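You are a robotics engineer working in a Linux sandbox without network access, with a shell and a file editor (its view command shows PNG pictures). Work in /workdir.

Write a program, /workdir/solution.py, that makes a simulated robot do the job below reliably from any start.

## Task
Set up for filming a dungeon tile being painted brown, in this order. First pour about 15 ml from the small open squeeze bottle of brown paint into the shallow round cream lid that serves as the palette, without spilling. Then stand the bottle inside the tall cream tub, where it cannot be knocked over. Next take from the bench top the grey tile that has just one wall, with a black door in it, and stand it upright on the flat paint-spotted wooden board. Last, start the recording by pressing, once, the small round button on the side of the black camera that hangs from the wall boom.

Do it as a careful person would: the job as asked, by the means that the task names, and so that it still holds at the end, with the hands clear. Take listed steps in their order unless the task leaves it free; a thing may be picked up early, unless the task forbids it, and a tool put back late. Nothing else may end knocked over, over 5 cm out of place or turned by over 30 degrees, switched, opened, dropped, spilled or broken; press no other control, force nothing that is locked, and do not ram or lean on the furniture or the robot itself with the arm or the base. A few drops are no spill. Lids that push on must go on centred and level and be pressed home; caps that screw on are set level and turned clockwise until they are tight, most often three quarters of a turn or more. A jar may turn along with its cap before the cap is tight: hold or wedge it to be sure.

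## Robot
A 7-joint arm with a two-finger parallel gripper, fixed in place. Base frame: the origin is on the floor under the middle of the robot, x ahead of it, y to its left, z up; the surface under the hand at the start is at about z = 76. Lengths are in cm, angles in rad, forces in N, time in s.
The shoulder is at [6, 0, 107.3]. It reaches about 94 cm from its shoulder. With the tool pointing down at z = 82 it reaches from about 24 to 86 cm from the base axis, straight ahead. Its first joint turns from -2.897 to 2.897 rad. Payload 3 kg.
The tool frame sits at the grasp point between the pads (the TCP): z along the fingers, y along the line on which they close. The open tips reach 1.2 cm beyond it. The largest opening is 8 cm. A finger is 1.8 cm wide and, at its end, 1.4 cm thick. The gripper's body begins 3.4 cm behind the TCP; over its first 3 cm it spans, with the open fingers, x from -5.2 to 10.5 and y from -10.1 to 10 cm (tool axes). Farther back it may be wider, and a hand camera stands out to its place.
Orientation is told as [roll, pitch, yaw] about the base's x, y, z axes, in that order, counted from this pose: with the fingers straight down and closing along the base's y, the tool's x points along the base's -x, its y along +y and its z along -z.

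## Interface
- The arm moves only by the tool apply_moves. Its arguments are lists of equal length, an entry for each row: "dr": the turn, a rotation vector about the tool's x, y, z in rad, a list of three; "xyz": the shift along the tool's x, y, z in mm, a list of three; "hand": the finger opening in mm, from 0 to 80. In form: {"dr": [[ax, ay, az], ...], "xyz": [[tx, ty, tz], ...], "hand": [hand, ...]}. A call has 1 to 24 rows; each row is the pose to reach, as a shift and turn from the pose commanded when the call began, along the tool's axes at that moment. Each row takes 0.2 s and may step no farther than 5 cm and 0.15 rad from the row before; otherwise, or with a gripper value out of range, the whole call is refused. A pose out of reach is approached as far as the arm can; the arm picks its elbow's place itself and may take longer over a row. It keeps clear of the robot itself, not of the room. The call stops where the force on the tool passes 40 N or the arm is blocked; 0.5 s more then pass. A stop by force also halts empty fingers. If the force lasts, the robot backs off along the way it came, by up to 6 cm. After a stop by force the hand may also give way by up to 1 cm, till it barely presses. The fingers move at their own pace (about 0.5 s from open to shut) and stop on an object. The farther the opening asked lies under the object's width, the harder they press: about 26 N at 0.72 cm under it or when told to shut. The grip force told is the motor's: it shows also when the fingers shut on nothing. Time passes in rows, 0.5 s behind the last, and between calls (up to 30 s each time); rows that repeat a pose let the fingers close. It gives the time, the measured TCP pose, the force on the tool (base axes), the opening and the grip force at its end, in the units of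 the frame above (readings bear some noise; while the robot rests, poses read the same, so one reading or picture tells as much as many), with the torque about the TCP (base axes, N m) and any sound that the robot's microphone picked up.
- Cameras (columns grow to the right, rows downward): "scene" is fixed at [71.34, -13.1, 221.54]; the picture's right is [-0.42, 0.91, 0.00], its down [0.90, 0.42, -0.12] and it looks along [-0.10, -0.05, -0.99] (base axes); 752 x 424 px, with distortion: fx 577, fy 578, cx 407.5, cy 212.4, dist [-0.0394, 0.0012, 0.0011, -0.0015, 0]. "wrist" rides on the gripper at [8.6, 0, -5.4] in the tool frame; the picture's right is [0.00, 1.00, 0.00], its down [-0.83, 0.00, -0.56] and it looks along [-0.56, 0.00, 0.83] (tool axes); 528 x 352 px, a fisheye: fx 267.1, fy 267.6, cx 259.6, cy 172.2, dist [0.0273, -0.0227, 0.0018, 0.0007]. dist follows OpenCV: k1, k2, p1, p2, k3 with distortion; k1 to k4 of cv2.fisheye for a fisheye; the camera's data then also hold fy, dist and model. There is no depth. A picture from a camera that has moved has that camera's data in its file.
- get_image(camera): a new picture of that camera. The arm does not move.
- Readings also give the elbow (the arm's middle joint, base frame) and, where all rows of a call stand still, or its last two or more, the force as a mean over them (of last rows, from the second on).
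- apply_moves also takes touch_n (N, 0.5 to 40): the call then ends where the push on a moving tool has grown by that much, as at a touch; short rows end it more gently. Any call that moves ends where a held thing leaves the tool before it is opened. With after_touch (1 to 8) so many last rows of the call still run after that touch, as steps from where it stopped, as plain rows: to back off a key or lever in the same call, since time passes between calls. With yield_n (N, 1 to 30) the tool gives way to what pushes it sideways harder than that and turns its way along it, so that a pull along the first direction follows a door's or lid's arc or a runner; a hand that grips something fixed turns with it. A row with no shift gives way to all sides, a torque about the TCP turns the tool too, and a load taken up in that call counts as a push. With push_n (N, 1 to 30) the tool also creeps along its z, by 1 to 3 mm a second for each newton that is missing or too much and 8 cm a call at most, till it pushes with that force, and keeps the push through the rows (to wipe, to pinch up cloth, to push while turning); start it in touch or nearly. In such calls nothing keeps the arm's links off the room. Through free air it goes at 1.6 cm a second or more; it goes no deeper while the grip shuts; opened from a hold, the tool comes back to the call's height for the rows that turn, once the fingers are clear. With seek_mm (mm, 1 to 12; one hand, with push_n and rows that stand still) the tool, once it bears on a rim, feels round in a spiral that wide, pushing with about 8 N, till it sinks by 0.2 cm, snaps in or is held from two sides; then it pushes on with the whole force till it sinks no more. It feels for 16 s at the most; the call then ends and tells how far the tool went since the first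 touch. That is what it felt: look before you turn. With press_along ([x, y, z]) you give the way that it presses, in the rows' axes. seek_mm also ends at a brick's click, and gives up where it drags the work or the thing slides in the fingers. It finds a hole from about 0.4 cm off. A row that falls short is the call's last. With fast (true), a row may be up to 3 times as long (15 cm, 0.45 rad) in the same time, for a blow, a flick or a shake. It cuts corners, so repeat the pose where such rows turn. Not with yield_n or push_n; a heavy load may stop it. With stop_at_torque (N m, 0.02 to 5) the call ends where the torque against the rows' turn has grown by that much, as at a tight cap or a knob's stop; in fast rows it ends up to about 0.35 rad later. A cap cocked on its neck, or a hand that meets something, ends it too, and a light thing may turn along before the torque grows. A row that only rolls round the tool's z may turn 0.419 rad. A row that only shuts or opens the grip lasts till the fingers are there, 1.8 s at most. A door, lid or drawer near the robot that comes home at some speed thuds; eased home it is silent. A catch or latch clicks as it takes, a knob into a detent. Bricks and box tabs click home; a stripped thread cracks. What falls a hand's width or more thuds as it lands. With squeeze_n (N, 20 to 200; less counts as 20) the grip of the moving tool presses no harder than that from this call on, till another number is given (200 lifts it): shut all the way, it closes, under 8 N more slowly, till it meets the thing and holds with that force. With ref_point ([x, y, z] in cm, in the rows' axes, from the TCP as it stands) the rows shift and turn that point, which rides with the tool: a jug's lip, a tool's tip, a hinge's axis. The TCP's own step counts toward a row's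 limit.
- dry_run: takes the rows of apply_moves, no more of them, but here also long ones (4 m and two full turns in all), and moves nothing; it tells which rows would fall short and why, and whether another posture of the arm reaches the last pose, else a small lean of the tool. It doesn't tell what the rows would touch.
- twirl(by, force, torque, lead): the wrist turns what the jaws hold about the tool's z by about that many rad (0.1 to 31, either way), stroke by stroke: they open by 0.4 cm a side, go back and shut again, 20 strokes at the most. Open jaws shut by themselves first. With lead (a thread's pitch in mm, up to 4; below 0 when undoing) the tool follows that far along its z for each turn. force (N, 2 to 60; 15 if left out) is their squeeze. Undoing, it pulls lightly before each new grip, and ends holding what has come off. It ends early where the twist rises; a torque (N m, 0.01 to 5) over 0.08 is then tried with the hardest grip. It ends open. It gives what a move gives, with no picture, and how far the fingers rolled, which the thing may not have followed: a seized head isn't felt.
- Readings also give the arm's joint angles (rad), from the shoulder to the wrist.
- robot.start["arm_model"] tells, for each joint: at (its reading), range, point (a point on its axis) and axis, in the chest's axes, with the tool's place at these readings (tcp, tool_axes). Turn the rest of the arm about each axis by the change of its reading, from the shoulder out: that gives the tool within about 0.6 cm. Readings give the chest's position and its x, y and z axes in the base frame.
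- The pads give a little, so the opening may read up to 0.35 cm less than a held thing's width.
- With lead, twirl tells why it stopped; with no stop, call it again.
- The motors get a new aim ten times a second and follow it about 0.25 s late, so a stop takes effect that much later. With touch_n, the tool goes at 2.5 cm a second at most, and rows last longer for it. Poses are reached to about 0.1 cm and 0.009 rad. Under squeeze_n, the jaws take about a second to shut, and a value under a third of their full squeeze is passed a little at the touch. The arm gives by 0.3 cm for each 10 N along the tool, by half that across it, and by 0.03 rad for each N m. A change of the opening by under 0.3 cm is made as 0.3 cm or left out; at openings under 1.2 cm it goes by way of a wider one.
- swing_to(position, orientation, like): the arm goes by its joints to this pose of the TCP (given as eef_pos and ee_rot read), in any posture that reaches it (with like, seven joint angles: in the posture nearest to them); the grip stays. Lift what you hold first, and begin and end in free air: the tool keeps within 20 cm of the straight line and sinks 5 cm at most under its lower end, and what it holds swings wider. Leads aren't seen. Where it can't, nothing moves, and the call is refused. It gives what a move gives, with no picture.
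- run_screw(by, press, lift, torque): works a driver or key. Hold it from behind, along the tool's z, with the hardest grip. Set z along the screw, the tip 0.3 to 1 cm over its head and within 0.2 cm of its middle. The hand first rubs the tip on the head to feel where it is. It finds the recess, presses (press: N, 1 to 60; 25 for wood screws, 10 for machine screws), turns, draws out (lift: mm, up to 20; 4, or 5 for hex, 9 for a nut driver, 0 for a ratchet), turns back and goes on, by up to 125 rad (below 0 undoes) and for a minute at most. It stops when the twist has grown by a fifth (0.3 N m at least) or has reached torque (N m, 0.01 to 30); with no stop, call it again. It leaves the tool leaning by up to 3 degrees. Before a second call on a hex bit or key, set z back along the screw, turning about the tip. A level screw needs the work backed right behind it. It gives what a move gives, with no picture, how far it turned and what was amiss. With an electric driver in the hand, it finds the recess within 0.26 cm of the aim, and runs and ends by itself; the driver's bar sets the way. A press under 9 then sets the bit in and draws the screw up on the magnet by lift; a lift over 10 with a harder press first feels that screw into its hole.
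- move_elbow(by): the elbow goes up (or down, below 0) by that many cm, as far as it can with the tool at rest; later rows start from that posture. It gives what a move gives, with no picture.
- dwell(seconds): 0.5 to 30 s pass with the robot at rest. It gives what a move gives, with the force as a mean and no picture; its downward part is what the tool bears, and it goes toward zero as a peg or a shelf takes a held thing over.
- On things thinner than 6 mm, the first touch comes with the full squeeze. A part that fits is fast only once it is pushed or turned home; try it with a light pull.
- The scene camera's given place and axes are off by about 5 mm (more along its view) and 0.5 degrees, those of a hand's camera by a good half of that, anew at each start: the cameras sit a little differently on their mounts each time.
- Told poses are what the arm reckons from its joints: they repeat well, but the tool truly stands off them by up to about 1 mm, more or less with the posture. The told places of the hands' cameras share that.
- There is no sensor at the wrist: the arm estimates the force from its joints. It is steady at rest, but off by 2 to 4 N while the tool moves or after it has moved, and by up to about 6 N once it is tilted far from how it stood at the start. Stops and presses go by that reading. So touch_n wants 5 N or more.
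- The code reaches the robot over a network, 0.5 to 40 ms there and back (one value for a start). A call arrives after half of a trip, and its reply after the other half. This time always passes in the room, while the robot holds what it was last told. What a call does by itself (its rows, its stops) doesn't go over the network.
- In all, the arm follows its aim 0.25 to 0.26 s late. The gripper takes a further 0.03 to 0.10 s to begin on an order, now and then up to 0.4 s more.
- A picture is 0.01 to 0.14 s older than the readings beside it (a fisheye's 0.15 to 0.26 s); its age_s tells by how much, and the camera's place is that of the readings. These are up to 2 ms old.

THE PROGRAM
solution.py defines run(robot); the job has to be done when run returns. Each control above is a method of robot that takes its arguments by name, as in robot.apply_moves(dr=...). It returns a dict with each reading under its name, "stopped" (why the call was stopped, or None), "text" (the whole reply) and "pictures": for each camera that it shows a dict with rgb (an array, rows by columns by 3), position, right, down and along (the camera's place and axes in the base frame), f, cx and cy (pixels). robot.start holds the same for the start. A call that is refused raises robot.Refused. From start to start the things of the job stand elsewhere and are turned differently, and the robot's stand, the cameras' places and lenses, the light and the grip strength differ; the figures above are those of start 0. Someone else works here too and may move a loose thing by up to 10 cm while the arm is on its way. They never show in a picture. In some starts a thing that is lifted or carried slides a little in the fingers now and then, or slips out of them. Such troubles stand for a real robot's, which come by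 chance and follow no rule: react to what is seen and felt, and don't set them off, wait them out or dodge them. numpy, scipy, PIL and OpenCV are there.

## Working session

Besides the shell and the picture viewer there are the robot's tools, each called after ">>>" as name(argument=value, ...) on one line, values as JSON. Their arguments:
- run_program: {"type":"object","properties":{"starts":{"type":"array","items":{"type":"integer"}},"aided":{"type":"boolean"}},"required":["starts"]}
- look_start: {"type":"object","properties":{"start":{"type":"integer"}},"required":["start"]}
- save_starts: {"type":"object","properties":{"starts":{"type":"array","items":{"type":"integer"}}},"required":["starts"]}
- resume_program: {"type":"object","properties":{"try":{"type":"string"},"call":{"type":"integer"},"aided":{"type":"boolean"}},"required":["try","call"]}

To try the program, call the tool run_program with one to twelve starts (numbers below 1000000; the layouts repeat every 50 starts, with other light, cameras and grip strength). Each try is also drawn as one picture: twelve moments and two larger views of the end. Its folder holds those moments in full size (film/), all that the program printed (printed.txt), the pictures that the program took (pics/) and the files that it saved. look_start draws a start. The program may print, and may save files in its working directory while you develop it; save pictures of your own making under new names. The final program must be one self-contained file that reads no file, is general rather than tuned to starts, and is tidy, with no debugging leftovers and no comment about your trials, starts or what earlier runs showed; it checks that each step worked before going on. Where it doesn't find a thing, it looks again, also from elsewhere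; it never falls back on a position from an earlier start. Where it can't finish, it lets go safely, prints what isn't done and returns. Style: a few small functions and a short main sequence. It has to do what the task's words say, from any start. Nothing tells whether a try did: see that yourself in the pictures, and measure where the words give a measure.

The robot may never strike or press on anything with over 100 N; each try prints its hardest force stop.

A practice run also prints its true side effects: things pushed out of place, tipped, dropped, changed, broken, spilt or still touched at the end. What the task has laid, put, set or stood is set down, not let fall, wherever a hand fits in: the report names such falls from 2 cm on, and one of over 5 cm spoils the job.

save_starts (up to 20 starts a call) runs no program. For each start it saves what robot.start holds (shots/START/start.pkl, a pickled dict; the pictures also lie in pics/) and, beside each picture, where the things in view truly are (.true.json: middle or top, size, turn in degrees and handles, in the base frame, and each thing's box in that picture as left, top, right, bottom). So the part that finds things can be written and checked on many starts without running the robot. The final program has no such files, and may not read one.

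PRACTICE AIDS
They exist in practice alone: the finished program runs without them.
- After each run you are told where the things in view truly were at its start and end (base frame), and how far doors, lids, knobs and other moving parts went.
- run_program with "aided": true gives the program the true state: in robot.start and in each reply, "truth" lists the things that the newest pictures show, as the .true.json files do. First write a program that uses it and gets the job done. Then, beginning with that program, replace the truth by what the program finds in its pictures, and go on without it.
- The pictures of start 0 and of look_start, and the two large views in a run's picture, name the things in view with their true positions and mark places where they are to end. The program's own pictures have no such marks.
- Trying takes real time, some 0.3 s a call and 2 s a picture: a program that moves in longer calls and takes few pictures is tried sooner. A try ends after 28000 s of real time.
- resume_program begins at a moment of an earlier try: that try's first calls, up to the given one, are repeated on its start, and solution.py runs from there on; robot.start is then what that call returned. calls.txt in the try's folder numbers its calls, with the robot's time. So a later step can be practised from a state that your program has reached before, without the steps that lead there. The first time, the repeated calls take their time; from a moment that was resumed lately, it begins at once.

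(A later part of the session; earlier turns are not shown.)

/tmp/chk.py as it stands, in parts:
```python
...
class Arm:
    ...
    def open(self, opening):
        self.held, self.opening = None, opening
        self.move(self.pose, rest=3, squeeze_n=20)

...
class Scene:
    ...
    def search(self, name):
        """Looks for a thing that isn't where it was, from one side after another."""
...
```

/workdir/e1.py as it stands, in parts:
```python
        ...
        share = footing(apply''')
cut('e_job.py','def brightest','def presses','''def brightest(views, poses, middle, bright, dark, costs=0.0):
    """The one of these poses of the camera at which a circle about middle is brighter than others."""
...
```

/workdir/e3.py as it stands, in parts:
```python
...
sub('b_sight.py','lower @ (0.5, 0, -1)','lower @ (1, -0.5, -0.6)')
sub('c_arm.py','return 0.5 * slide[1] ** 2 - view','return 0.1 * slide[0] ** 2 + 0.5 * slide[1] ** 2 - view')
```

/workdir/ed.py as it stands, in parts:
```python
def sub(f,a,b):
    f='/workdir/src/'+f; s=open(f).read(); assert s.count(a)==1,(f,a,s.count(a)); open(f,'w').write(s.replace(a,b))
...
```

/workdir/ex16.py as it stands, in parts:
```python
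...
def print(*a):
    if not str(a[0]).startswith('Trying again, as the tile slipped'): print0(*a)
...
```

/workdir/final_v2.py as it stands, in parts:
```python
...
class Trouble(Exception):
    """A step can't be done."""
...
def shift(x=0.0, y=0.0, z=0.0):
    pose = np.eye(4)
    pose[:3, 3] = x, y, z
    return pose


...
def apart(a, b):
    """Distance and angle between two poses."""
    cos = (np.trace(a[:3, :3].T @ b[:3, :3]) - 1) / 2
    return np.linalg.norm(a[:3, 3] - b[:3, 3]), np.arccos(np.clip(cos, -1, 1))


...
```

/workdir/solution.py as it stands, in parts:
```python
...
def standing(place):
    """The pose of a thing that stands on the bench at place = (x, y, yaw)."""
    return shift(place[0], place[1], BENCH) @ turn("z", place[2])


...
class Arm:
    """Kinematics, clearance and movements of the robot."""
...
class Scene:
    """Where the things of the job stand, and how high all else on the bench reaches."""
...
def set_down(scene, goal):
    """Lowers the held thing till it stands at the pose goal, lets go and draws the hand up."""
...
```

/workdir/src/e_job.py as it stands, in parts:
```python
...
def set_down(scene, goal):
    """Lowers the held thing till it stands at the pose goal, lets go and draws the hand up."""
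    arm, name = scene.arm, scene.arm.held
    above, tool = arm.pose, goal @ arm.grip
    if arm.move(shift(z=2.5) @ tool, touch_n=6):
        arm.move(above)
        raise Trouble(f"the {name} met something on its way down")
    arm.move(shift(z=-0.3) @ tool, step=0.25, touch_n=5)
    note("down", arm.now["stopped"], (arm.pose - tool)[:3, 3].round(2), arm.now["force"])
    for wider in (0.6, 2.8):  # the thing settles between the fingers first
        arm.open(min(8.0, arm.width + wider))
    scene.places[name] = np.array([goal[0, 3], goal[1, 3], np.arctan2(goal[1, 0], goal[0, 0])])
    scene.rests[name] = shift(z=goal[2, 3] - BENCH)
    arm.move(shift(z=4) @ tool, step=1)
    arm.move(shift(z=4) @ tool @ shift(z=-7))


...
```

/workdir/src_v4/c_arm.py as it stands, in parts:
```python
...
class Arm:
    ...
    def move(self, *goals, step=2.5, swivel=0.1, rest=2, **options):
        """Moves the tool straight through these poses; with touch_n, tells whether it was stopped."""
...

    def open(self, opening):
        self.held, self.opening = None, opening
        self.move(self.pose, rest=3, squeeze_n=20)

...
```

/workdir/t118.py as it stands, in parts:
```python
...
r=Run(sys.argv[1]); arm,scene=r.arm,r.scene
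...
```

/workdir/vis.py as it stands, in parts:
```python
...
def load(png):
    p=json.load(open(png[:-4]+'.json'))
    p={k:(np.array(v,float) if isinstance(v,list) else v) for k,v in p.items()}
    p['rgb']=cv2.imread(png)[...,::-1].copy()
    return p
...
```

```bash
cd /workdir && python3 - <<'EOF'
import glob,re,numpy as np
rows=[]
for f in sorted(glob.glob('runs/*_start*/notes.txt')):
    for l in open(f):
        m=re.search(r'down (.*?) \[([-\d. e]+)\] \[',l)
        if m: rows.append((f.split('/')[1],m.group(1)[:7],np.array(m.group(2).split(),float)))
print(len(rows))
for kind in set(r[1] for r in rows):
    R=[r for r in rows if r[1]==kind]; d=np.array([np.linalg.norm(r[2]) for r in R])
    print(kind,len(R),np.percentile(d,[0,50,90,99,100]).round(2),[(R[k][0],R[k][2]) for k in np.argsort(-d)[:8]])
EOF
```

```text
391
True 77 [0.02 0.07 0.21 0.82 1.2 ] [('039_start26', array([0.03, 0.01, 1.2 ])), ('054_start38', array([0.03, 0.03, 0.7 ])), ('059_start411', array([0.01, 0.04, 0.46])), ('039_start27', array([0.05, 0.02, 0.45])), ('052_start38', array([-0.04,  0.03,  0.3 ])), ('037_start17', array([-0.01,  0.06,  0.28])), ('054_start38', array([ 0.09, -0.  , -0.25])), ('053_start22', array([-0.03,  0.05,  0.22]))]
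None 121 [0.05 0.29 0.34 0.38 0.39] [('063_start424', array([-0.  ,  0.04, -0.39])), ('070_start609', array([ 0.05,  0.03, -0.38])), ('032_start7', array([ 0.09, -0.02, -0.37])), ('032_start5', array([ 0.  , -0.01, -0.37])), ('032_start4', array([ 0.  , -0.02, -0.36])), ('070_start603', array([ 0.04, -0.05, -0.35])), ('064_start434', array([-0.09, -0.04, -0.34])), ('075_start619', array([-0.05,  0.  , -0.35]))]
False 72 [0.04 0.3  0.34 0.37 0.39] [('039_start21', array([ 0.11,  0.02, -0.37])), ('039_start23', array([ 0.07,  0.1 , -0.34])), ('035_start8', array([-0.03,  0.04, -0.35])), ('039_start20', array([-0.03,  0.03, -0.35])), ('056_start408', array([ 0.01,  0.01, -0.35])), ('056_start405', array([-0.04, -0.04, -0.34])), ('054_start36', array([-0.02,  0.05, -0.34])), ('053_start30', array([ 0.02, -0.04, -0.34]))]
stopped 121 [0.01 0.07 0.17 1.6  1.84] [('070_start602', array([-0.07,  0.03,  1.84])), ('076_start621', array([-0.02, -0.05,  1.81])), ('081_start49', array([0.  , 0.06, 0.77])), ('069_start423', array([0.03, 0.05, 0.77])), ('064_start425', array([0.  , 0.01, 0.75])), ('078_start727', array([ 0.01, -0.01,  0.4 ])), ('078_start731', array([-0.01,  0.02,  0.25])), ('078_start731', array([ 0.06, -0.01,  0.24]))]
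```

```bash
cd /workdir && cp -r src src_v5 && cat > /tmp/e.py <<'EOF'
from ed import *
sub('e_job.py','''    above, tool = arm.pose, goal @ arm.grip
    if arm.move(shift(z=2.5) @ tool, touch_n=6):
        arm.move(above)
        raise Trouble(f"the {name} met something on its way down")
    arm.move(shift(z=-0.3) @ tool, step=0.25, touch_n=5)
''','''    above, tool = arm.pose, goal @ arm.grip
    near = not arm.move(shift(z=2.5) @ tool, touch_n=6) and arm.at(shift(z=2.5) @ tool)
    down = near and (arm.move(shift(z=-0.3) @ tool, step=0.25, touch_n=5) or arm.at(tool))
    if not down:
        arm.move(above)
        raise Trouble(f"the {name} can't be lowered to its place")
''')
sub('c_arm.py','''    def open(self, opening):
''','''    def at(self, pose):
        """Whether the tool has got there: a move beyond the arm's reach ends early, but without a stop."""
        return apart(self.pose, pose)[0] < 1

    def open(self, opening):
''')
EOF
PYTHONPATH=. python3 /tmp/e.py && python3 mkfinal.py final_v3.py && diff final_v2.py final_v3.py; sed -n '/^class Arm/,/def pose/p' final_v3.py | head -40; sed -n '/^class Scene/,/def pose/p' final_v3.py | head -30
```

```text
1337 lines
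unused arg _ 965
unused arg _ 965
662a663,666
>     def at(self, pose):
>         """Whether the tool has got there: a move beyond the arm's reach ends early, but without a stop."""
>         return apart(self.pose, pose)[0] < 1
> 
993c997,999
<     if arm.move(shift(z=2.5) @ tool, touch_n=6):
---
>     near = not arm.move(shift(z=2.5) @ tool, touch_n=6) and arm.at(shift(z=2.5) @ tool)
>     down = near and (arm.move(shift(z=-0.3) @ tool, step=0.25, touch_n=5) or arm.at(tool))
>     if not down:
995,996c1001
<         raise Trouble(f"the {name} met something on its way down")
<     arm.move(shift(z=-0.3) @ tool, step=0.25, touch_n=5)
---
>         raise Trouble(f"the {name} can't be lowered to its place")
class Arm:
    """Kinematics, clearance and movements of the robot."""

    def __init__(self, robot):
        self.robot, self.now = robot, robot.start
        model = robot.start["arm_model"]
        chest = shift(*robot.start["chest position"])
        self.low, self.high = np.array(model["range"]).T
        self.axes, self.points = np.array(model["axis"]), apply(chest, model["point"])
        self.axes /= np.linalg.norm(self.axes, axis=1, keepdims=True)
        self.zero = np.array(model["at"])
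        self.tool = chest @ shift(*model["tcp"])
        self.tool[:3, :3] = Rotation.from_matrix(np.transpose(model["tool_axes"])).as_matrix()
        straight = np.linalg.inv(self.links(np.zeros((1, 7)))[:, 0]) @ shift(*self.points[1])
        self.balls = [(j, apply(straight[j], np.array(b)[:, :3]), np.array(b)[:, 3])
                      for j, b in LINK_BALLS.items()]
        wrist = robot.start["pictures"]["wrist"]
        self.coolest = {"scene": [], "wrist": []}
        self.misplaced = self.mount_error(View(wrist, []))
        self.eye = apply(np.linalg.inv(self.pose), wrist["position"]) + self.misplaced
        self.sight = self.pose[:3, :3].T @ wrist["along"]
        self.opening = 8.0
        self.held = self.width = self.grip = None  # what is in the hand; grip: the tool's pose in its frame
        self.first_grip = None  # the grip on the bottle as it was taken
        self.obstacles = cKDTree([[0, 0, 0]])
        self.wariness = 0.0  # more room to keep, after the arm has met something
        self.clicks = 0

    @property
    def joints(self):
        return np.array(self.now["joint angles"])

    @property
    def pose(self):
class Scene:
    """Where the things of the job stand, and how high all else on the bench reaches."""

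    def __init__(self, arm):
        self.arm, self.places, self.rests, self.cups = arm, {}, {}, []
        self.cells = grid((0, 0), 115, 1.0)
        self.levels = np.arange(0, 42, 1.5)
        self.heights = np.where(np.linalg.norm(self.cells[..., :2], axis=2) > 33, 42.0, 0.0)
        self.drift = np.zeros(3)
        above = arm.robot.start["pictures"]["scene"]
        self.middle = above["position"] + np.multiply(
            above["along"], (BENCH - above["position"][2]) / above["along"][2])

    def pose(self, name):
```

```bash
cd /workdir && cat final_v3.py > solution.py && cat >> solution.py <<'EOF'


def run(robot):
    arm = Arm.__new__(Arm)
    arm.robot, arm.now, arm.clicks, arm.wariness = robot, robot.start, 0, 0.0
    arm.held, arm.width, arm.opening = "bottle", 3.02, 0
    scene = Scene.__new__(Scene)
    scene.arm, scene.places, scene.rests = arm, {}, {}
    goal = standing([31.5, 86.9, 0]) @ shift(z=2)
    arm.grip = np.linalg.inv(goal) @ shift(0, 1.5, -8) @ arm.pose
    try:
        set_down(scene, goal)
        print("let go")
    except Trouble as trouble:
        print("Trouble:", trouble, arm.now["eef_pos"], arm.now["finger_gap"])
EOF
```

```text
(no output)
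```

>>> resume_program(try="084_start44784", call=255)

```text
start 44784: the program ran to its end; ended at 504 s after 2 calls; force stops 0; side effects: earth stone is still touched; picture: runs/086_start44784/film.png
truly, at the start (base frame, cm): earth stone paint bottle middle [25.8, 42.1, 81.1], turned 85.0 degrees; palette lid middle [57.9, 45.3, 76.9], turned -19.0 degrees; cream mixing tub middle [31.5, 86.9, 80.0], turned 46.0 degrees; single doorway tile middle [5.8, 75.2, 78.9], turned 28.0 degrees; drying board middle [7.8, 50.2, 76.3], turned 165.0 degrees; overhead camera record key middle [33.5, 46.1, 103.5], slid to -0.0 (shut 0.0, open 0.2); overhead camera middle [34.4, 42.9, 102.7], turned to -35.0 degrees (shut -35.0, open 35.0)
truly, at the end (base frame, cm): earth stone paint bottle middle [31.3, 86.1, 91.6], turned -20.0 degrees; palette lid middle [57.9, 45.3, 76.9], turned -19.0 degrees; cream mixing tub middle [31.5, 86.9, 80.0], turned 46.0 degrees; single doorway tile middle [5.8, 75.2, 78.9], turned 28.0 degrees; drying board middle [7.8, 50.2, 76.3], turned 165.0 degrees; blue acrylic bottle cap middle [38.1, 98.0, 96.5], turned -62.0 degrees; blue acrylic bottle middle [38.1, 98.0, 85.8], turned -62.0 degrees; gold paint bottle middle [57.5, 89.8, 86.4], turned -9.0 degrees; clear wrapping film middle [44.1, 104.9, 76.1], its own corners [[30.3, 113.0, 76.0], [52.1, 91.2, 76.0], [57.9, 96.9, 76.0], [36.1, 118.7, 76.1]], 100% lying open; crumpled white wrapper middle [53.6, 96.2, 76.7], its own corners [[49.0, 95.7, 76.0], [53.7, 91.6, 76.0], [58.4, 97.0, 76.6], [53.5, 100.9, 76.2]], 72% lying open; clear drip cup middle [57.2, 91.1, 81.0], turned -45.0 degrees; gold paint bottle cap middle [57.2, 90.9, 78.1], turned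 -9.0 degrees; pack of paper plates middle [46.8, 112.5, 82.3], turned -45.0 degrees; black ink pot lid middle [8.1, 107.1, 79.9], turned -45.0 degrees; near unit first drawer middle [51.0, 114.7, 92.7], slid to 0.0 (shut 0.0, open 11.0); near unit second drawer middle [51.0, 114.7, 97.6], slid to 0.0 (shut 0.0, open 11.0)
truly, parts that move: overhead camera record key slides from 0 (shut) to 2 (open) mm: -0 at the start, -0 to -0 on the way, -0 at the end; overhead camera turns from -35 (shut) to 35 (open) degrees: -35 at the start, -35 to -35 on the way, -35 at the end; near unit first drawer slides from 0 (shut) to 110 (open) mm: 0 at the start, 0 to 0 on the way, 0 at the end; near unit second drawer slides from 0 (shut) to 110 (open) mm: 0 at the start, 0 to 0 on the way, 0 at the end
Trouble: the bottle can't be lowered to its place [31.33, 86.58, 93.99] 3.02
```

```bash
cd /workdir && cp final_v3.py solution.py && cmp solution.py final_v3.py && echo v3_in_place
```

```text
v3_in_place
```

>>> run_program(starts=[769680,480022,680293,460371,885342,252849,374463,305019,508303,238702,748850,418517])

```text
start 769680: the program ran to its end; ended at 263 s after 134 calls; force stops 0; side effects: none; picture: runs/087_start769680/film.png
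truly, at the start (base frame, cm): earth stone paint bottle middle [23.3, 54.5, 81.1], turned 91.0 degrees; palette lid middle [48.9, 46.1, 76.9], turned 123.0 degrees; cream mixing tub middle [48.9, 61.3, 80.0], turned 25.0 degrees; single doorway tile middle [36.8, 65.8, 78.9], turned -93.0 degrees; drying board middle [30.8, 38.6, 76.3], turned -70.0 degrees
truly, at the end (base frame, cm): earth stone paint bottle middle [48.8, 61.3, 81.5], turned -87.0 degrees; palette lid middle [48.9, 46.1, 76.9], turned 123.0 degrees; cream mixing tub middle [48.9, 61.3, 80.0], turned 25.0 degrees; single doorway tile middle [30.1, 38.3, 79.5], turned -85.0 degrees; drying board middle [30.8, 38.6, 76.3], turned -70.0 degrees; overhead camera middle [54.0, 54.6, 102.7], turned to -33.9 degrees (shut -35.0, open 35.0)
truly, parts that move: overhead camera turns from -35 (shut) to 35 (open) degrees: -35 at the start, -35 to -33.9 on the way, -33.9 at the end; overhead camera record key slides from 0 (shut) to 2 (open) mm: -0 at the start, -0 to 1.4 on the way, -0 at the end
The lid holds 15 ml, or a little more.

start 480022: the program ran to its end; ended at 533 s after 288 calls; force stops 0; side effects: none; picture: runs/087_start480022/film.png
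truly, at the start (base frame, cm): earth stone paint bottle middle [47.8, 42.0, 81.1], turned 128.0 degrees; palette lid middle [57.1, 17.1, 76.9], turned 48.0 degrees; cream mixing tub middle [68.8, 61.7, 80.0], turned -33.0 degrees; single doorway tile middle [24.4, 43.6, 78.9], turned 154.0 degrees; drying board middle [32.5, 20.9, 76.3], turned 120.0 degrees; overhead camera record key middle [54.7, 24.9, 103.5], slid to -0.0 (shut 0.0, open 0.2); overhead camera middle [55.6, 21.6, 102.7], turned to -35.0 degrees (shut -35.0, open 35.0)
truly, at the end (base frame, cm): earth stone paint bottle middle [69.0, 61.5, 81.5], turned 162.0 degrees; palette lid middle [57.1, 17.1, 76.9], turned 48.0 degrees; cream mixing tub middle [68.8, 61.7, 80.0], turned -33.0 degrees; single doorway tile middle [32.8, 21.0, 79.5], turned -165.0 degrees; drying board middle [32.5, 20.9, 76.3], turned 120.0 degrees; overhead camera record key middle [54.7, 24.9, 103.5], slid to -0.0 (shut 0.0, open 0.2); overhead camera middle [55.6, 21.6, 102.7], turned to -35.0 degrees (shut -35.0, open 35.0)
truly, parts that move: overhead camera record key slides from 0 (shut) to 2 (open) mm: -0 at the start, -0 to 1.4 on the way, -0 at the end; overhead camera turns from -35 (shut) to 35 (open) degrees: -35 at the start, -35 to -35 on the way, -35 at the end; centre unit third drawer slides from 0 (shut) to 110 (open) mm: 0 at the start, 0 to 0 on the way, 0 at the end; centre unit second drawer slides from 0 (shut) to 110 (open) mm: 0 at the start, 0 to 0 on the way, 0 at the end; centre unit first drawer slides from 0 (shut) to 110 (open) mm: -0 at the start, -0 to -0 on the way, -0 at the end
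The lid holds 15 ml, or a little more.
Trying again, as the tile slipped out of the fingers.
Trying again, as the tile slipped out of the fingers.
Trying again, as no clear way for the arm.

start 680293: the program ran to its end; ended at 237 s after 116 calls; force stops 0; side effects: none; picture: runs/087_start680293/film.png
truly, at the start (base frame, cm): earth stone paint bottle middle [59.2, 17.0, 81.1], turned 179.0 degrees; palette lid middle [69.4, -4.8, 76.9], turned 104.0 degrees; cream mixing tub middle [80.4, 38.1, 80.0], turned 14.0 degrees; single doorway tile middle [45.4, 36.6, 78.9], turned 51.0 degrees; drying board middle [37.5, 19.0, 76.3], turned 131.0 degrees; overhead camera middle [73.3, 4.0, 102.7], turned to -35.0 degrees (shut -35.0, open 35.0)
truly, at the end (base frame, cm): earth stone paint bottle middle [80.2, 38.1, 81.5], turned 139.0 degrees; palette lid middle [69.4, -4.8, 76.9], turned 104.0 degrees; cream mixing tub middle [80.4, 38.1, 80.0], turned 14.0 degrees; single doorway tile middle [37.5, 18.8, 79.5], turned -34.0 degrees; drying board middle [37.5, 19.0, 76.3], turned 131.0 degrees; overhead camera middle [73.3, 4.0, 102.7], turned to -34.8 degrees (shut -35.0, open 35.0)
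truly, parts that move: overhead camera turns from -35 (shut) to 35 (open) degrees: -35 at the start, -35 to -34.8 on the way, -34.8 at the end; tripod camera shutter key slides from 0 (shut) to 2 (open) mm: -0 at the start, -0 to -0 on the way, -0 at the end; tripod camera record key slides from 0 (shut) to 2 (open) mm: -0 at the start, -0 to -0 on the way, -0 at the end; overhead camera record key slides from 0 (shut) to 2 (open) mm: -0 at the start, -0 to 1.4 on the way, -0 at the end
The lid holds 17 ml, or a little more.

start 460371: the program ran to its end; ended at 265 s after 131 calls; force stops 0; side effects: none; picture: runs/087_start460371/film.png
truly, at the start (base frame, cm): earth stone paint bottle middle [60.3, -40.5, 81.1], turned -84.0 degrees; palette lid middle [42.8, -39.6, 76.9], turned 30.0 degrees; cream mixing tub middle [82.1, -41.6, 80.0], turned -173.0 degrees; single doorway tile middle [52.2, -17.7, 78.9], turned 92.0 degrees; drying board middle [28.6, -24.0, 76.3], turned 111.0 degrees; overhead camera middle [44.6, -44.0, 102.7], turned to -35.0 degrees (shut -35.0, open 35.0); corner doorway tile middle [51.5, -49.2, 78.9], turned 160.0 degrees
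truly, at the end (base frame, cm): earth stone paint bottle middle [82.0, -41.4, 81.5], turned -66.0 degrees; palette lid middle [42.8, -39.6, 76.9], turned 30.0 degrees; cream mixing tub middle [82.1, -41.6, 80.0], turned -173.0 degrees; single doorway tile middle [28.7, -23.9, 79.5], turned -174.0 degrees; drying board middle [28.6, -24.0, 76.3], turned 111.0 degrees; overhead camera middle [44.6, -44.0, 102.7], turned to -33.9 degrees (shut -35.0, open 35.0)
truly, parts that move: overhead camera turns from -35 (shut) to 35 (open) degrees: -35 at the start, -35 to -33.9 on the way, -33.9 at the end; overhead camera record key slides from 0 (shut) to 2 (open) mm: -0 at the start, -0 to 1.5 on the way, -0 at the end; tripod camera shutter key slides from 0 (shut) to 2 (open) mm: -0 at the start, -0 to -0 on the way, -0 at the end; centre unit first drawer slides from 0 (shut) to 110 (open) mm: -0 at the start, -0 to -0 on the way, -0 at the end; centre unit second drawer slides from 0 (shut) to 110 (open) mm: 0 at the start, 0 to 0 on the way, 0 at the end; centre unit third drawer slides from 0 (shut) to 110 (open) mm: 0 at the start, 0 to 0 on the way, 0 at the end; camera boom turns from -12 (shut) to 75 (open) degrees: -12 at the start, -12 to -12 on the way, -12 at the end
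The lid holds 15 ml, or a little more.

start 885342: the program ran to its end; ended at 287 s after 143 calls; force stops 0; side effects: none; picture: runs/087_start885342/film.png
truly, at the start (base frame, cm): earth stone paint bottle middle [76.3, 28.1, 81.1], turned 176.0 degrees; palette lid middle [76.7, 13.6, 76.9], turned -135.0 degrees; cream mixing tub middle [51.2, 34.2, 80.0], turned -176.0 degrees; single doorway tile middle [34.5, 30.1, 78.9], turned 8.0 degrees; drying board middle [66.3, 22.1, 76.3], turned -36.0 degrees
truly, at the end (base frame, cm): earth stone paint bottle middle [51.5, 34.2, 81.5], turned -95.0 degrees; palette lid middle [76.7, 13.6, 76.9], turned -135.0 degrees; cream mixing tub middle [51.2, 34.2, 80.0], turned -176.0 degrees; single doorway tile middle [65.9, 22.1, 79.5], turned 9.0 degrees; drying board middle [66.3, 22.1, 76.3], turned -36.0 degrees; overhead camera middle [73.3, 4.0, 102.7], turned to -34.7 degrees (shut -35.0, open 35.0)
truly, parts that move: overhead camera record key slides from 0 (shut) to 2 (open) mm: -0 at the start, -0 to 1.3 on the way, -0 at the end; overhead camera turns from -35 (shut) to 35 (open) degrees: -35 at the start, -35 to -34.7 on the way, -34.7 at the end; camera boom turns from -12 (shut) to 75 (open) degrees: -12 at the start, -12 to -12 on the way, -12 at the end
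The lid holds 15 ml, or a little more.

start 252849: the program ran to its end; ended at 438 s after 198 calls; force stops 0; side effects: none; picture: runs/087_start252849/film.png
truly, at the start (base frame, cm): earth stone paint bottle middle [73.3, 41.0, 81.1], turned 66.0 degrees; palette lid middle [69.6, -5.4, 76.9], turned -103.0 degrees; cream mixing tub middle [83.6, 40.6, 80.0], turned -108.0 degrees; single doorway tile middle [69.0, 28.4, 78.9], turned 0.0 degrees; drying board middle [48.4, 19.6, 76.3], turned 84.0 degrees
truly, at the end (base frame, cm): earth stone paint bottle middle [83.5, 40.8, 81.5], turned 111.0 degrees; palette lid middle [69.6, -5.4, 76.9], turned -103.0 degrees; cream mixing tub middle [83.6, 40.6, 80.0], turned -108.0 degrees; single doorway tile middle [48.3, 19.4, 79.5], turned -7.0 degrees; drying board middle [48.4, 19.6, 76.3], turned 84.0 degrees; overhead camera middle [54.6, 6.0, 102.7], turned to -35.0 degrees (shut -35.0, open 35.0)
truly, parts that move: overhead camera turns from -35 (shut) to 35 (open) degrees: -35 at the start, -35 to -35 on the way, -35 at the end; spare toggle switch turns from -20 (shut) to 20 (open) degrees: -20 at the start, -20 to -20 on the way, -20 at the end; camera boom turns from -12 (shut) to 75 (open) degrees: -12 at the start, -12 to -12 on the way, -12 at the end; near unit fourth drawer slides from 0 (shut) to 110 (open) mm: 0 at the start, 0 to 0 on the way, 0 at the end; tripod camera shutter key slides from 0 (shut) to 2 (open) mm: -0 at the start, -0 to -0 on the way, -0 at the end; overhead camera record key slides from 0 (shut) to 2 (open) mm: -0 at the start, -0 to 1.3 on the way, -0 at the end
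The lid holds 18 ml, or a little more.

start 374463: the program ran to its end; ended at 231 s after 111 calls; force stops 0; side effects: none; picture: runs/087_start374463/film.png
truly, at the start (base frame, cm): earth stone paint bottle middle [82.0, 26.5, 81.1], turned 33.0 degrees; palette lid middle [68.7, 1.7, 76.9], turned 30.0 degrees; cream mixing tub middle [68.1, 43.5, 80.0], turned -55.0 degrees; single doorway tile middle [48.4, 42.1, 78.9], turned -132.0 degrees; drying board middle [52.1, 17.0, 76.3], turned 128.0 degrees
truly, at the end (base frame, cm): earth stone paint bottle middle [67.9, 43.4, 81.5], turned 78.0 degrees; palette lid middle [68.7, 1.7, 76.9], turned 30.0 degrees; cream mixing tub middle [68.1, 43.5, 80.0], turned -55.0 degrees; single doorway tile middle [52.1, 17.2, 79.5], turned -172.0 degrees; drying board middle [52.2, 17.1, 76.3], turned 128.0 degrees; overhead camera middle [73.3, 4.0, 102.7], turned to -34.8 degrees (shut -35.0, open 35.0)
truly, parts that move: overhead camera record key slides from 0 (shut) to 2 (open) mm: -0 at the start, -0 to 1.3 on the way, -0 at the end; overhead camera turns from -35 (shut) to 35 (open) degrees: -35 at the start, -35 to -34.8 on the way, -34.8 at the end; camera boom turns from -12 (shut) to 75 (open) degrees: -12 at the start, -12 to -12 on the way, -12 at the end; tripod camera shutter key slides from 0 (shut) to 2 (open) mm: -0 at the start, -0 to -0 on the way, -0 at the end
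The lid holds 13 ml, or a little more.

start 305019: the program ran to its end; ended at 377 s after 207 calls; force stops 0; side effects: none; picture: runs/087_start305019/film.png
truly, at the start (base frame, cm): earth stone paint bottle middle [47.8, 58.0, 81.1], turned -26.0 degrees; palette lid middle [53.1, 12.0, 76.9], turned 52.0 degrees; cream mixing tub middle [64.8, 60.5, 80.0], turned -174.0 degrees; single doorway tile middle [21.5, 65.3, 78.9], turned 2.0 degrees; drying board middle [33.4, 19.9, 76.3], turned 151.0 degrees; overhead camera middle [55.6, 21.7, 102.7], turned to -35.0 degrees (shut -35.0, open 35.0)
truly, at the end (base frame, cm): earth stone paint bottle middle [64.7, 60.4, 81.5], turned -55.0 degrees; palette lid middle [53.1, 12.0, 76.9], turned 52.0 degrees; cream mixing tub middle [64.9, 60.5, 80.0], turned -174.0 degrees; single doorway tile middle [33.4, 19.5, 79.5], turned -43.0 degrees; drying board middle [33.4, 19.9, 76.3], turned 151.0 degrees; overhead camera middle [55.6, 21.7, 102.7], turned to -19.2 degrees (shut -35.0, open 35.0)
truly, parts that move: overhead camera turns from -35 (shut) to 35 (open) degrees: -35 at the start, -35 to -19.2 on the way, -19.2 at the end; overhead camera record key slides from 0 (shut) to 2 (open) mm: -0 at the start, -0 to -0 on the way, -0 at the end; camera boom turns from -12 (shut) to 75 (open) degrees: -12 at the start, -12 to -12 on the way, -12 at the end; tripod camera shutter key slides from 0 (shut) to 2 (open) mm: -0 at the start, -0 to -0 on the way, -0 at the end; tripod camera record key slides from 0 (shut) to 2 (open) mm: -0 at the start, -0 to -0 on the way, -0 at the end; centre unit first drawer slides from 0 (shut) to 110 (open) mm: -0 at the start, -0 to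 -0 on the way, -0 at the end
Trying again, as the arm was stopped: stopped in row 2: the arm was blocked; the commanded pose is now the measured one.
The lid holds 15 ml, or a little more.
Stopped, as the button doesn't click. Not done: start the recording

start 508303: the program ran to its end; ended at 230 s after 119 calls; force stops 0; side effects: none; picture: runs/087_start508303/film.png
truly, at the start (base frame, cm): earth stone paint bottle middle [56.6, 36.7, 81.1], turned 134.0 degrees; palette lid middle [61.5, -4.5, 76.9], turned 160.0 degrees; cream mixing tub middle [71.2, 20.5, 80.0], turned 132.0 degrees; single doorway tile middle [61.1, 54.8, 78.9], turned 7.0 degrees; drying board middle [44.3, 31.0, 76.3], turned 171.0 degrees
truly, at the end (base frame, cm): earth stone paint bottle middle [71.1, 20.7, 81.5], turned -31.0 degrees; palette lid middle [61.5, -4.5, 76.9], turned 160.0 degrees; cream mixing tub middle [71.2, 20.5, 80.0], turned 132.0 degrees; single doorway tile middle [44.2, 30.9, 79.5], turned -24.0 degrees; drying board middle [44.3, 31.0, 76.3], turned 171.0 degrees; overhead camera middle [73.3, 11.1, 102.7], turned to -34.9 degrees (shut -35.0, open 35.0)
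truly, parts that move: overhead camera turns from -35 (shut) to 35 (open) degrees: -35 at the start, -35 to -34.9 on the way, -34.9 at the end; overhead camera record key slides from 0 (shut) to 2 (open) mm: -0 at the start, -0 to 1.4 on the way, -0 at the end; camera boom turns from -12 (shut) to 75 (open) degrees: -12 at the start, -12 to -12 on the way, -12 at the end
The lid holds 15 ml, or a little more.

start 238702: the program ran to its end; ended at 328 s after 160 calls; force stops 0; side effects: none; picture: runs/087_start238702/film.png
truly, at the start (base frame, cm): earth stone paint bottle middle [21.8, 59.2, 81.1], turned -163.0 degrees; palette lid middle [60.0, 29.7, 76.9], turned 122.0 degrees; cream mixing tub middle [46.0, 74.0, 80.0], turned -64.0 degrees; single doorway tile middle [19.6, 66.4, 78.9], turned 127.0 degrees; drying board middle [33.1, 52.9, 76.3], turned -161.0 degrees; overhead camera middle [41.5, 35.8, 102.7], turned to -35.0 degrees (shut -35.0, open 35.0)
truly, at the end (base frame, cm): earth stone paint bottle middle [45.8, 73.9, 81.5], turned -177.0 degrees; palette lid middle [60.0, 29.7, 76.9], turned 122.0 degrees; cream mixing tub middle [46.0, 74.0, 80.0], turned -64.0 degrees; single doorway tile middle [33.0, 52.8, 79.5], turned 109.0 degrees; drying board middle [33.1, 52.9, 76.3], turned -161.0 degrees; overhead camera record key middle [40.6, 39.0, 103.5], slid to -0.0 (shut 0.0, open 0.2); overhead camera middle [41.5, 35.8, 102.7], turned to -34.9 degrees (shut -35.0, open 35.0)
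truly, parts that move: overhead camera turns from -35 (shut) to 35 (open) degrees: -35 at the start, -35 to -34.9 on the way, -34.9 at the end; spare toggle switch turns from -20 (shut) to 20 (open) degrees: -20 at the start, -20 to -20 on the way, -20 at the end; tripod camera shutter key slides from 0 (shut) to 2 (open) mm: -0 at the start, -0 to -0 on the way, -0 at the end; tripod camera record key slides from 0 (shut) to 2 (open) mm: -0 at the start, -0 to -0 on the way, -0 at the end; overhead camera record key slides from 0 (shut) to 2 (open) mm: -0 at the start, -0 to 1.4 on the way, -0 at the end
The lid holds 13 ml, or a little more.

start 748850: the program ran to its end; ended at 288 s after 145 calls; force stops 0; side effects: none; picture: runs/087_start748850/film.png
truly, at the start (base frame, cm): earth stone paint bottle middle [70.2, -23.4, 81.1], turned -121.0 degrees; palette lid middle [52.2, -46.6, 76.9], turned -87.0 degrees; cream mixing tub middle [90.1, -10.1, 80.0], turned 88.0 degrees; single doorway tile middle [59.2, 9.1, 78.9], turned -145.0 degrees; drying board middle [45.8, -31.4, 76.3], turned -12.0 degrees; overhead camera record key middle [61.3, -46.1, 103.5], slid to -0.0 (shut 0.0, open 0.2)
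truly, at the end (base frame, cm): earth stone paint bottle middle [89.9, -10.2, 81.5], turned -144.0 degrees; palette lid middle [52.2, -46.6, 76.9], turned -87.0 degrees; cream mixing tub middle [90.1, -10.1, 80.0], turned 88.0 degrees; single doorway tile middle [45.9, -31.2, 79.5], turned 153.0 degrees; drying board middle [45.8, -31.4, 76.3], turned -12.0 degrees; overhead camera middle [59.6, -49.0, 102.7], turned to -33.3 degrees (shut -35.0, open 35.0)
truly, parts that move: overhead camera record key slides from 0 (shut) to 2 (open) mm: -0 at the start, -0 to 1.4 on the way, -0 at the end; overhead camera turns from -35 (shut) to 35 (open) degrees: -35 at the start, -35 to -33.3 on the way, -33.3 at the end; tripod camera shutter key slides from 0 (shut) to 2 (open) mm: -0 at the start, -0 to -0 on the way, -0 at the end
The lid holds 16 ml, or a little more.

start 418517: the program ran to its end; ended at 290 s after 141 calls; force stops 0; side effects: none; picture: runs/087_start418517/film.png
truly, at the start (base frame, cm): earth stone paint bottle middle [60.1, 53.0, 81.1], turned -99.0 degrees; palette lid middle [64.4, 13.1, 76.9], turned 67.0 degrees; cream mixing tub middle [78.3, 38.5, 80.0], turned 23.0 degrees; single doorway tile middle [32.3, 45.2, 78.9], turned 75.0 degrees; drying board middle [51.8, 27.6, 76.3], turned -124.0 degrees; overhead camera middle [69.7, 14.6, 102.7], turned to -35.0 degrees (shut -35.0, open 35.0)
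truly, at the end (base frame, cm): earth stone paint bottle middle [78.0, 38.4, 81.5], turned 157.0 degrees; palette lid middle [64.4, 13.1, 76.9], turned 67.0 degrees; cream mixing tub middle [78.3, 38.5, 80.0], turned 23.0 degrees; single doorway tile middle [52.0, 27.6, 79.5], turned 41.0 degrees; drying board middle [51.8, 27.6, 76.3], turned -124.0 degrees; overhead camera record key middle [68.8, 17.8, 103.5], slid to -0.0 (shut 0.0, open 0.2)
truly, parts that move: overhead camera turns from -35 (shut) to 35 (open) degrees: -35 at the start, -35 to -35 on the way, -35 at the end; overhead camera record key slides from 0 (shut) to 2 (open) mm: -0 at the start, -0 to 1.3 on the way, -0 at the end; camera boom turns from -12 (shut) to 75 (open) degrees: -12 at the start, -12 to -12 on the way, -12 at the end
The lid holds 16 ml, or a little more.
```

View /workdir/runs/087_start305019/film.png

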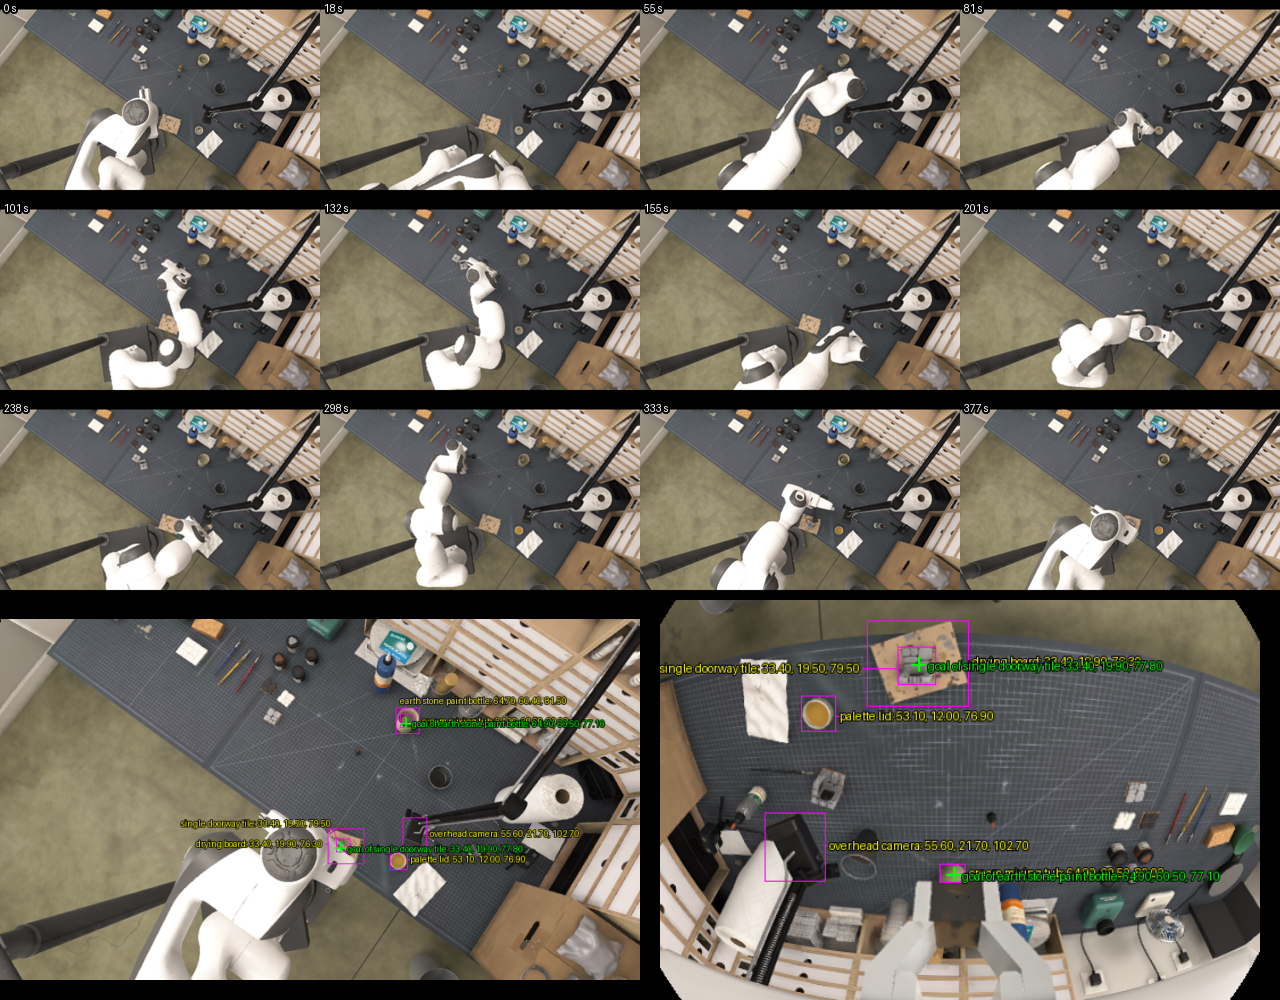

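```bash
cd /workdir && cat > t141.py <<'EOF'
import json,glob,sys,numpy as np
d=sys.argv[1]; lo,hi=int(sys.argv[2]),int(sys.argv[3])
for f in sorted(glob.glob(f'runs/{d}/pics/*_wrist.json')):
    b=f.split('/')[-1]; n=int(b[:3])
    if lo<=n<=hi:
        j=json.load(open(f)); r,dn,a=[np.array(j[k]) for k in('right','down','along')]
        z=-0.56*dn+0.83*a; x=-0.83*dn-0.56*a
        print(n,np.round(np.array(j['position'])-8.6*x+5.4*z,1),np.round(z,2),np.round(r,2))
EOF
python3 t141.py 087_start305019 0 300; awk '{printf "%s:%s:%s ", $1,$2,substr($4,1,2)}' runs/087_start305019/calls.txt; sed -n '/^def brightest/,/^def presses/p' solution.py; grep -n "^BUTTON\|^KNOB\|^CAMERA_\|^BOOM" solution.py
```

```text
0 [ 27.4  27.9 121.8] [ 0.01 -0.   -1.  ] [-0.  1. -0.]
4 [ 27.6  25.5 123.3] [ 0.  0. -1.] [-0.75  0.66  0.  ]
10 [  5.5  33.3 123.2] [-0.  0. -1.] [-0.89  0.45  0.  ]
17 [ 39.4   2.8 123.3] [ 0.  0. -1.] [-0.55  0.84 -0.  ]
28 [52.  50.7 91.2] [-0.36  0.62 -0.7 ] [-0.87 -0.5  -0.  ]
31 [49.7 54.6 86.9] [-0.36  0.62 -0.69] [-0.87 -0.5   0.  ]
35 [47.8 57.7 83.6] [-0.37  0.62 -0.69] [-0.86 -0.51  0.  ]
46 [53.1  9.1 86.1] [ 0.43 -0.39 -0.81] [-0.25  0.81 -0.53]
66 [42.2 52.1 91.2] [ 0.51  0.51 -0.69] [-0.71  0.71 -0.  ]
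69 [45.3 55.  87. ] [ 0.51  0.51 -0.69] [-0.71  0.71 -0.  ]
73 [48.  57.6 83.6] [ 0.51  0.51 -0.69] [-0.71  0.71 -0.  ]
95 [48.   7.9 90.4] [-0.34  0.14 -0.93] [-0.94 -0.03  0.33]
99 [64.6  9.7 92.5] [-0.01  0.41 -0.91] [-0.74 -0.62 -0.28]
106 [55.8  9.2 86.5] [ 0.42 -0.01 -0.91] [-0.82  0.42 -0.38]
108 [53.2 10.1 81.5] [ 0.41 -0.57 -0.71] [-0.83  0.1  -0.56]
112 [53.2 10.  80.8] [ 0.41 -0.66 -0.63] [-0.83  0.02 -0.56]
115 [53.2 10.  80.8] [ 0.41 -0.66 -0.63] [-0.83  0.02 -0.56]
121 [55.6  9.3 86.4] [ 0.41 -0.02 -0.92] [-0.83  0.42 -0.37]
129 [41.8 17.9 87.6] [ 0.13 -0.39 -0.91] [ 0.62 -0.69  0.38]
131 [55.2 12.  82.7] [ 0.68 -0.24 -0.7 ] [ 0.31 -0.77  0.56]
135 [54.9 12.1 83. ] [ 0.76 -0.21 -0.61] [ 0.24 -0.79  0.57]
137 [54.9 12.1 83. ] [ 0.76 -0.21 -0.61] [ 0.24 -0.79  0.57]
143 [42.1 17.8 87.5] [ 0.14 -0.38 -0.91] [ 0.62 -0.68  0.38]
148 [65.3 54.  94.2] [ 0.    0.71 -0.71] [-1.  0. -0.]
151 [64.8 60.2 94.3] [-0.    0.72 -0.7 ] [-1. -0. -0.]
160 [64.8 55.1 94.8] [-0.01  0.72 -0.69] [-1.   -0.01  0.  ]
165 [25.9 63.6 89.7] [-0.1   0.02 -1.  ] [-0.26 -0.96  0.  ]
171 [21.7 69.1 89.7] [-0.   -0.11 -1.  ] [ 1.  0. -0.]
175 [21.7 66.9 91.8] [-0.01 -0.01 -1.  ] [ 0.07 -1.    0.01]
177 [21.7 66.9 85.9] [ 0. -0. -1.] [ 0.03 -1.    0.  ]
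186 [34.8 20.5 85.4] [-0.  0. -1.] [-0.69 -0.72 -0.  ]
194 [34.9 20.8 92.5] [ 0. -0. -1.] [-0.69 -0.72 -0.  ]
195 [34.9 20.8 92.5] [ 0. -0. -1.] [-0.69 -0.72  0.  ]
201 [ 47.8  28.1 107.5] [ 0.81 -0.54 -0.26] [-0.22  0.14 -0.97]
204 [ 47.8  27.5 101.6] [ 0.84 -0.49 -0.26] [-0.22  0.13 -0.97]
210 [ 48.1  28.5 107.5] [ 0.81 -0.53 -0.26] [-0.22  0.14 -0.97]
212 [ 47.8  27.5 101.7] [ 0.84 -0.49 -0.26] [-0.22  0.13 -0.97]
222 [ 48.1  28.5 107.5] [ 0.81 -0.54 -0.25] [-0.21  0.14 -0.97]
224 [ 47.8  27.5 101.7] [ 0.84 -0.49 -0.26] [-0.22  0.13 -0.97]
230 [ 48.2  28.5 107.5] [ 0.81 -0.53 -0.26] [-0.21  0.14 -0.97]
232 [ 47.8  27.4 101.7] [ 0.84 -0.47 -0.27] [-0.23  0.13 -0.96]
1:1.7:sw 2:3.0:sw 3:4.0:dw 4:4.1:ge 5:4.2:ge 6:9.5:sw 7:10.8:sw 8:11.8:dw 9:11.8:ge 10:11.9:ge 11:13.6:sw 12:15.1:sw 13:16.8:sw 14:17.8:dw 15:17.8:ge 16:17.9:ge 17:49.2:ap 18:52.2:sw 19:53.7:sw 20:54.8:sw 21:56.0:sw 22:57.2:sw 23:58.2:dw 24:58.2:ge 25:60.5:ap 26:60.5:ge 27:63.9:ap 28:66.8:ap 29:66.8:ge 30:68.7:ap 31:74.9:sw 32:76.5:sw 33:78.0:sw 34:79.6:sw 35:81.3:sw 36:83.2:sw 37:84.3:dw 38:84.3:ge 39:87.5:ap 40:88.4:ap 41:91.8:sw 42:94.1:sw 43:95.2:sw 44:96.2:dw 45:97.8:ap 46:100.9:ap 47:102.4:ap 48:104.0:ap 49:105.7:ap 50:107.2:ap 51:108.7:ap 52:110.3:sw 53:111.3:dw 54:111.4:ge 55:113.4:ap 56:113.4:ge 57:116.7:ap 58:119.8:ap 59:119.8:ge 60:121.7:ap 61:131.5:sw 62:133.2:sw 63:134.8:sw 64:136.4:sw 65:138.1:sw 66:139.8:sw 67:150.6:sw 68:152.0:sw 69:153.4:sw 70:154.9:sw 71:156.0:dw 72:156.0:ge 73:159.4:sw 74:160.6:sw 75:161.6:dw 76:161.6:ge 77:170.2:sw 78:171.6:sw 79:172.9:sw 80:173.9:sw 81:175.0:dw 82:175.0:ge 83:179.0:ap 84:179.0:ge 85:181.3:ap 86:185.8:dw 87:185.8:ge 88:191.1:dw 89:191.1:ge 90:196.4:dw 91:198.7:ap 92:201.4:ap 93:202.9:ap 94:203.0:ge 95:208.1:sw 96:209.3:sw 97:210.6:sw 98:211.9:sw 99:213.3:sw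 100:214.3:dw 101:214.4:ge 102:218.2:ap 103:218.2:ge 104:220.4:ap 105:225.0:dw 106:225.0:ge 107:230.2:dw 108:230.2:ge 109:235.5:dw 110:237.8:ap 111:240.5:ap 112:242.2:ap 113:242.3:ge 114:244.7:sw 115:246.4:sw 116:248.1:sw 117:249.1:dw 118:249.1:ge 119:251.3:ap 120:251.3:ge 121:253.0:ap 122:256.2:ap 123:259.5:ap 124:261.0:ap 125:262.6:ap 126:264.5:ap 127:266.0:ap 128:266.0:ge 129:273.1:ap 130:275.1:sw 131:276.6:sw 132:277.6:dw 133:277.6:ge 134:279.8:sw 135:281.3:sw 136:282.7:sw 137:283.7:dw 138:283.7:ge 139:286.4:sw 140:288.0:sw 141:289.1:dw 142:289.1:ge 143:290.9:ap 144:291.0:ge 145:294.3:ap 146:298.1:ap 147:299.8:ap 148:303.0:sw 149:304.8:sw 150:305.9:sw 151:306.9:dw 152:307.0:ge 153:308.9:ap 154:312.0:ap 155:313.5:ap 156:315.0:ap 157:316.9:ap 158:318.5:ap 159:318.5:ge 160:318.9:ge 161:321.8:ap 162:324.3:sw 163:325.9:sw 164:327.4:sw 165:328.4:dw 166:328.4:ge 167:332.1:ap 168:332.2:ge 169:332.7:ge 170:335.3:ap 171:336.6:ap 172:338.7:sw 173:339.7:dw 174:339.8:ge 175:343.4:ap 176:343.4:ge 177:344.0:ge 178:346.5:ap 179:347.8:ap 180:350.2:sw 181:352.7:sw 182:353.7:dw 183:353.7:ge 184:357.4:ap 185:357.4:ge 186:357.9:ge 187:360.5:ap 188:361.8:ap 189:363.9:sw 190:364.9:dw 191:364.9:ge 192:368.6:ap 193:368.7:ge 194:369.2:ge 195:371.6:ap 196:373.3:sw 197:374.8:sw 198:376.2:sw 199:377.2:dw def brightest(views, poses, middle, bright, dark, costs=0.0):
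    """The one of these poses of the camera at which a circle about middle is brighter than others."""
    total = 0
    for view in views:
        light = [view.sample(view.light, (apply(turn("y", np.pi / 2), rings((radius, 0), count=20)) + middle)
                             @ poses[:, :3, :3].swapaxes(1, 2) + poses[:, None, :3, 3])
                 for radius in (bright, *dark)]
        total += np.tanh(3 * (light[0] - np.max(light[1:], 0))).mean(1) / len(views)
    return poses[np.argmax(total - costs)], total[np.argmax(total - costs)]


def find_button(views, camera):
    """The camera's pose near this one by the button's bright ring and the knob's cap, and how clear the ring is."""
    for reach, count, pull in ((2.5, 41, 0.03), (0.15, 7, 0)):
        line = np.linspace(-reach, reach, count)
        steps = box(line, line, line[abs(line) < 0.3])
        camera, ring = brightest(views, np.array([camera @ shift(*step) for step in steps]), BUTTON,
                                 0.47, (0.2, 0.8), pull * (steps ** 2).sum(1))
    angles = np.arange(-15, 16) * DEG
    poses = np.array([camera @ shift(*BUTTON) @ turn("z", angle) @ shift(*-BUTTON) for angle in angles])
    return brightest(views, poses, KNOB, 0.15, (0.5,), 3 * angles ** 2)[0], ring


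def presses(eye):
116:BUTTON = np.array([-2.9, 2.3, 27.5])  # on the camera's side; it is pressed along the camera's x
117:KNOB, KNOB_RADIUS = np.array([-4.8, 4.36, 27.8]), 1.35  # the top of the clamp knob beside it
126:CAMERA_BODY = apply(shift(z=26.5) @ turn("x", 15 * DEG), box((-2.4, 1.8), (-3.9, 4.6), (-1.5, 1.5)))
127:BOOM = [(-0.6, 2.8, 30), (3.6, 5.3, 69), (13.3, 33, 74.5)]
```

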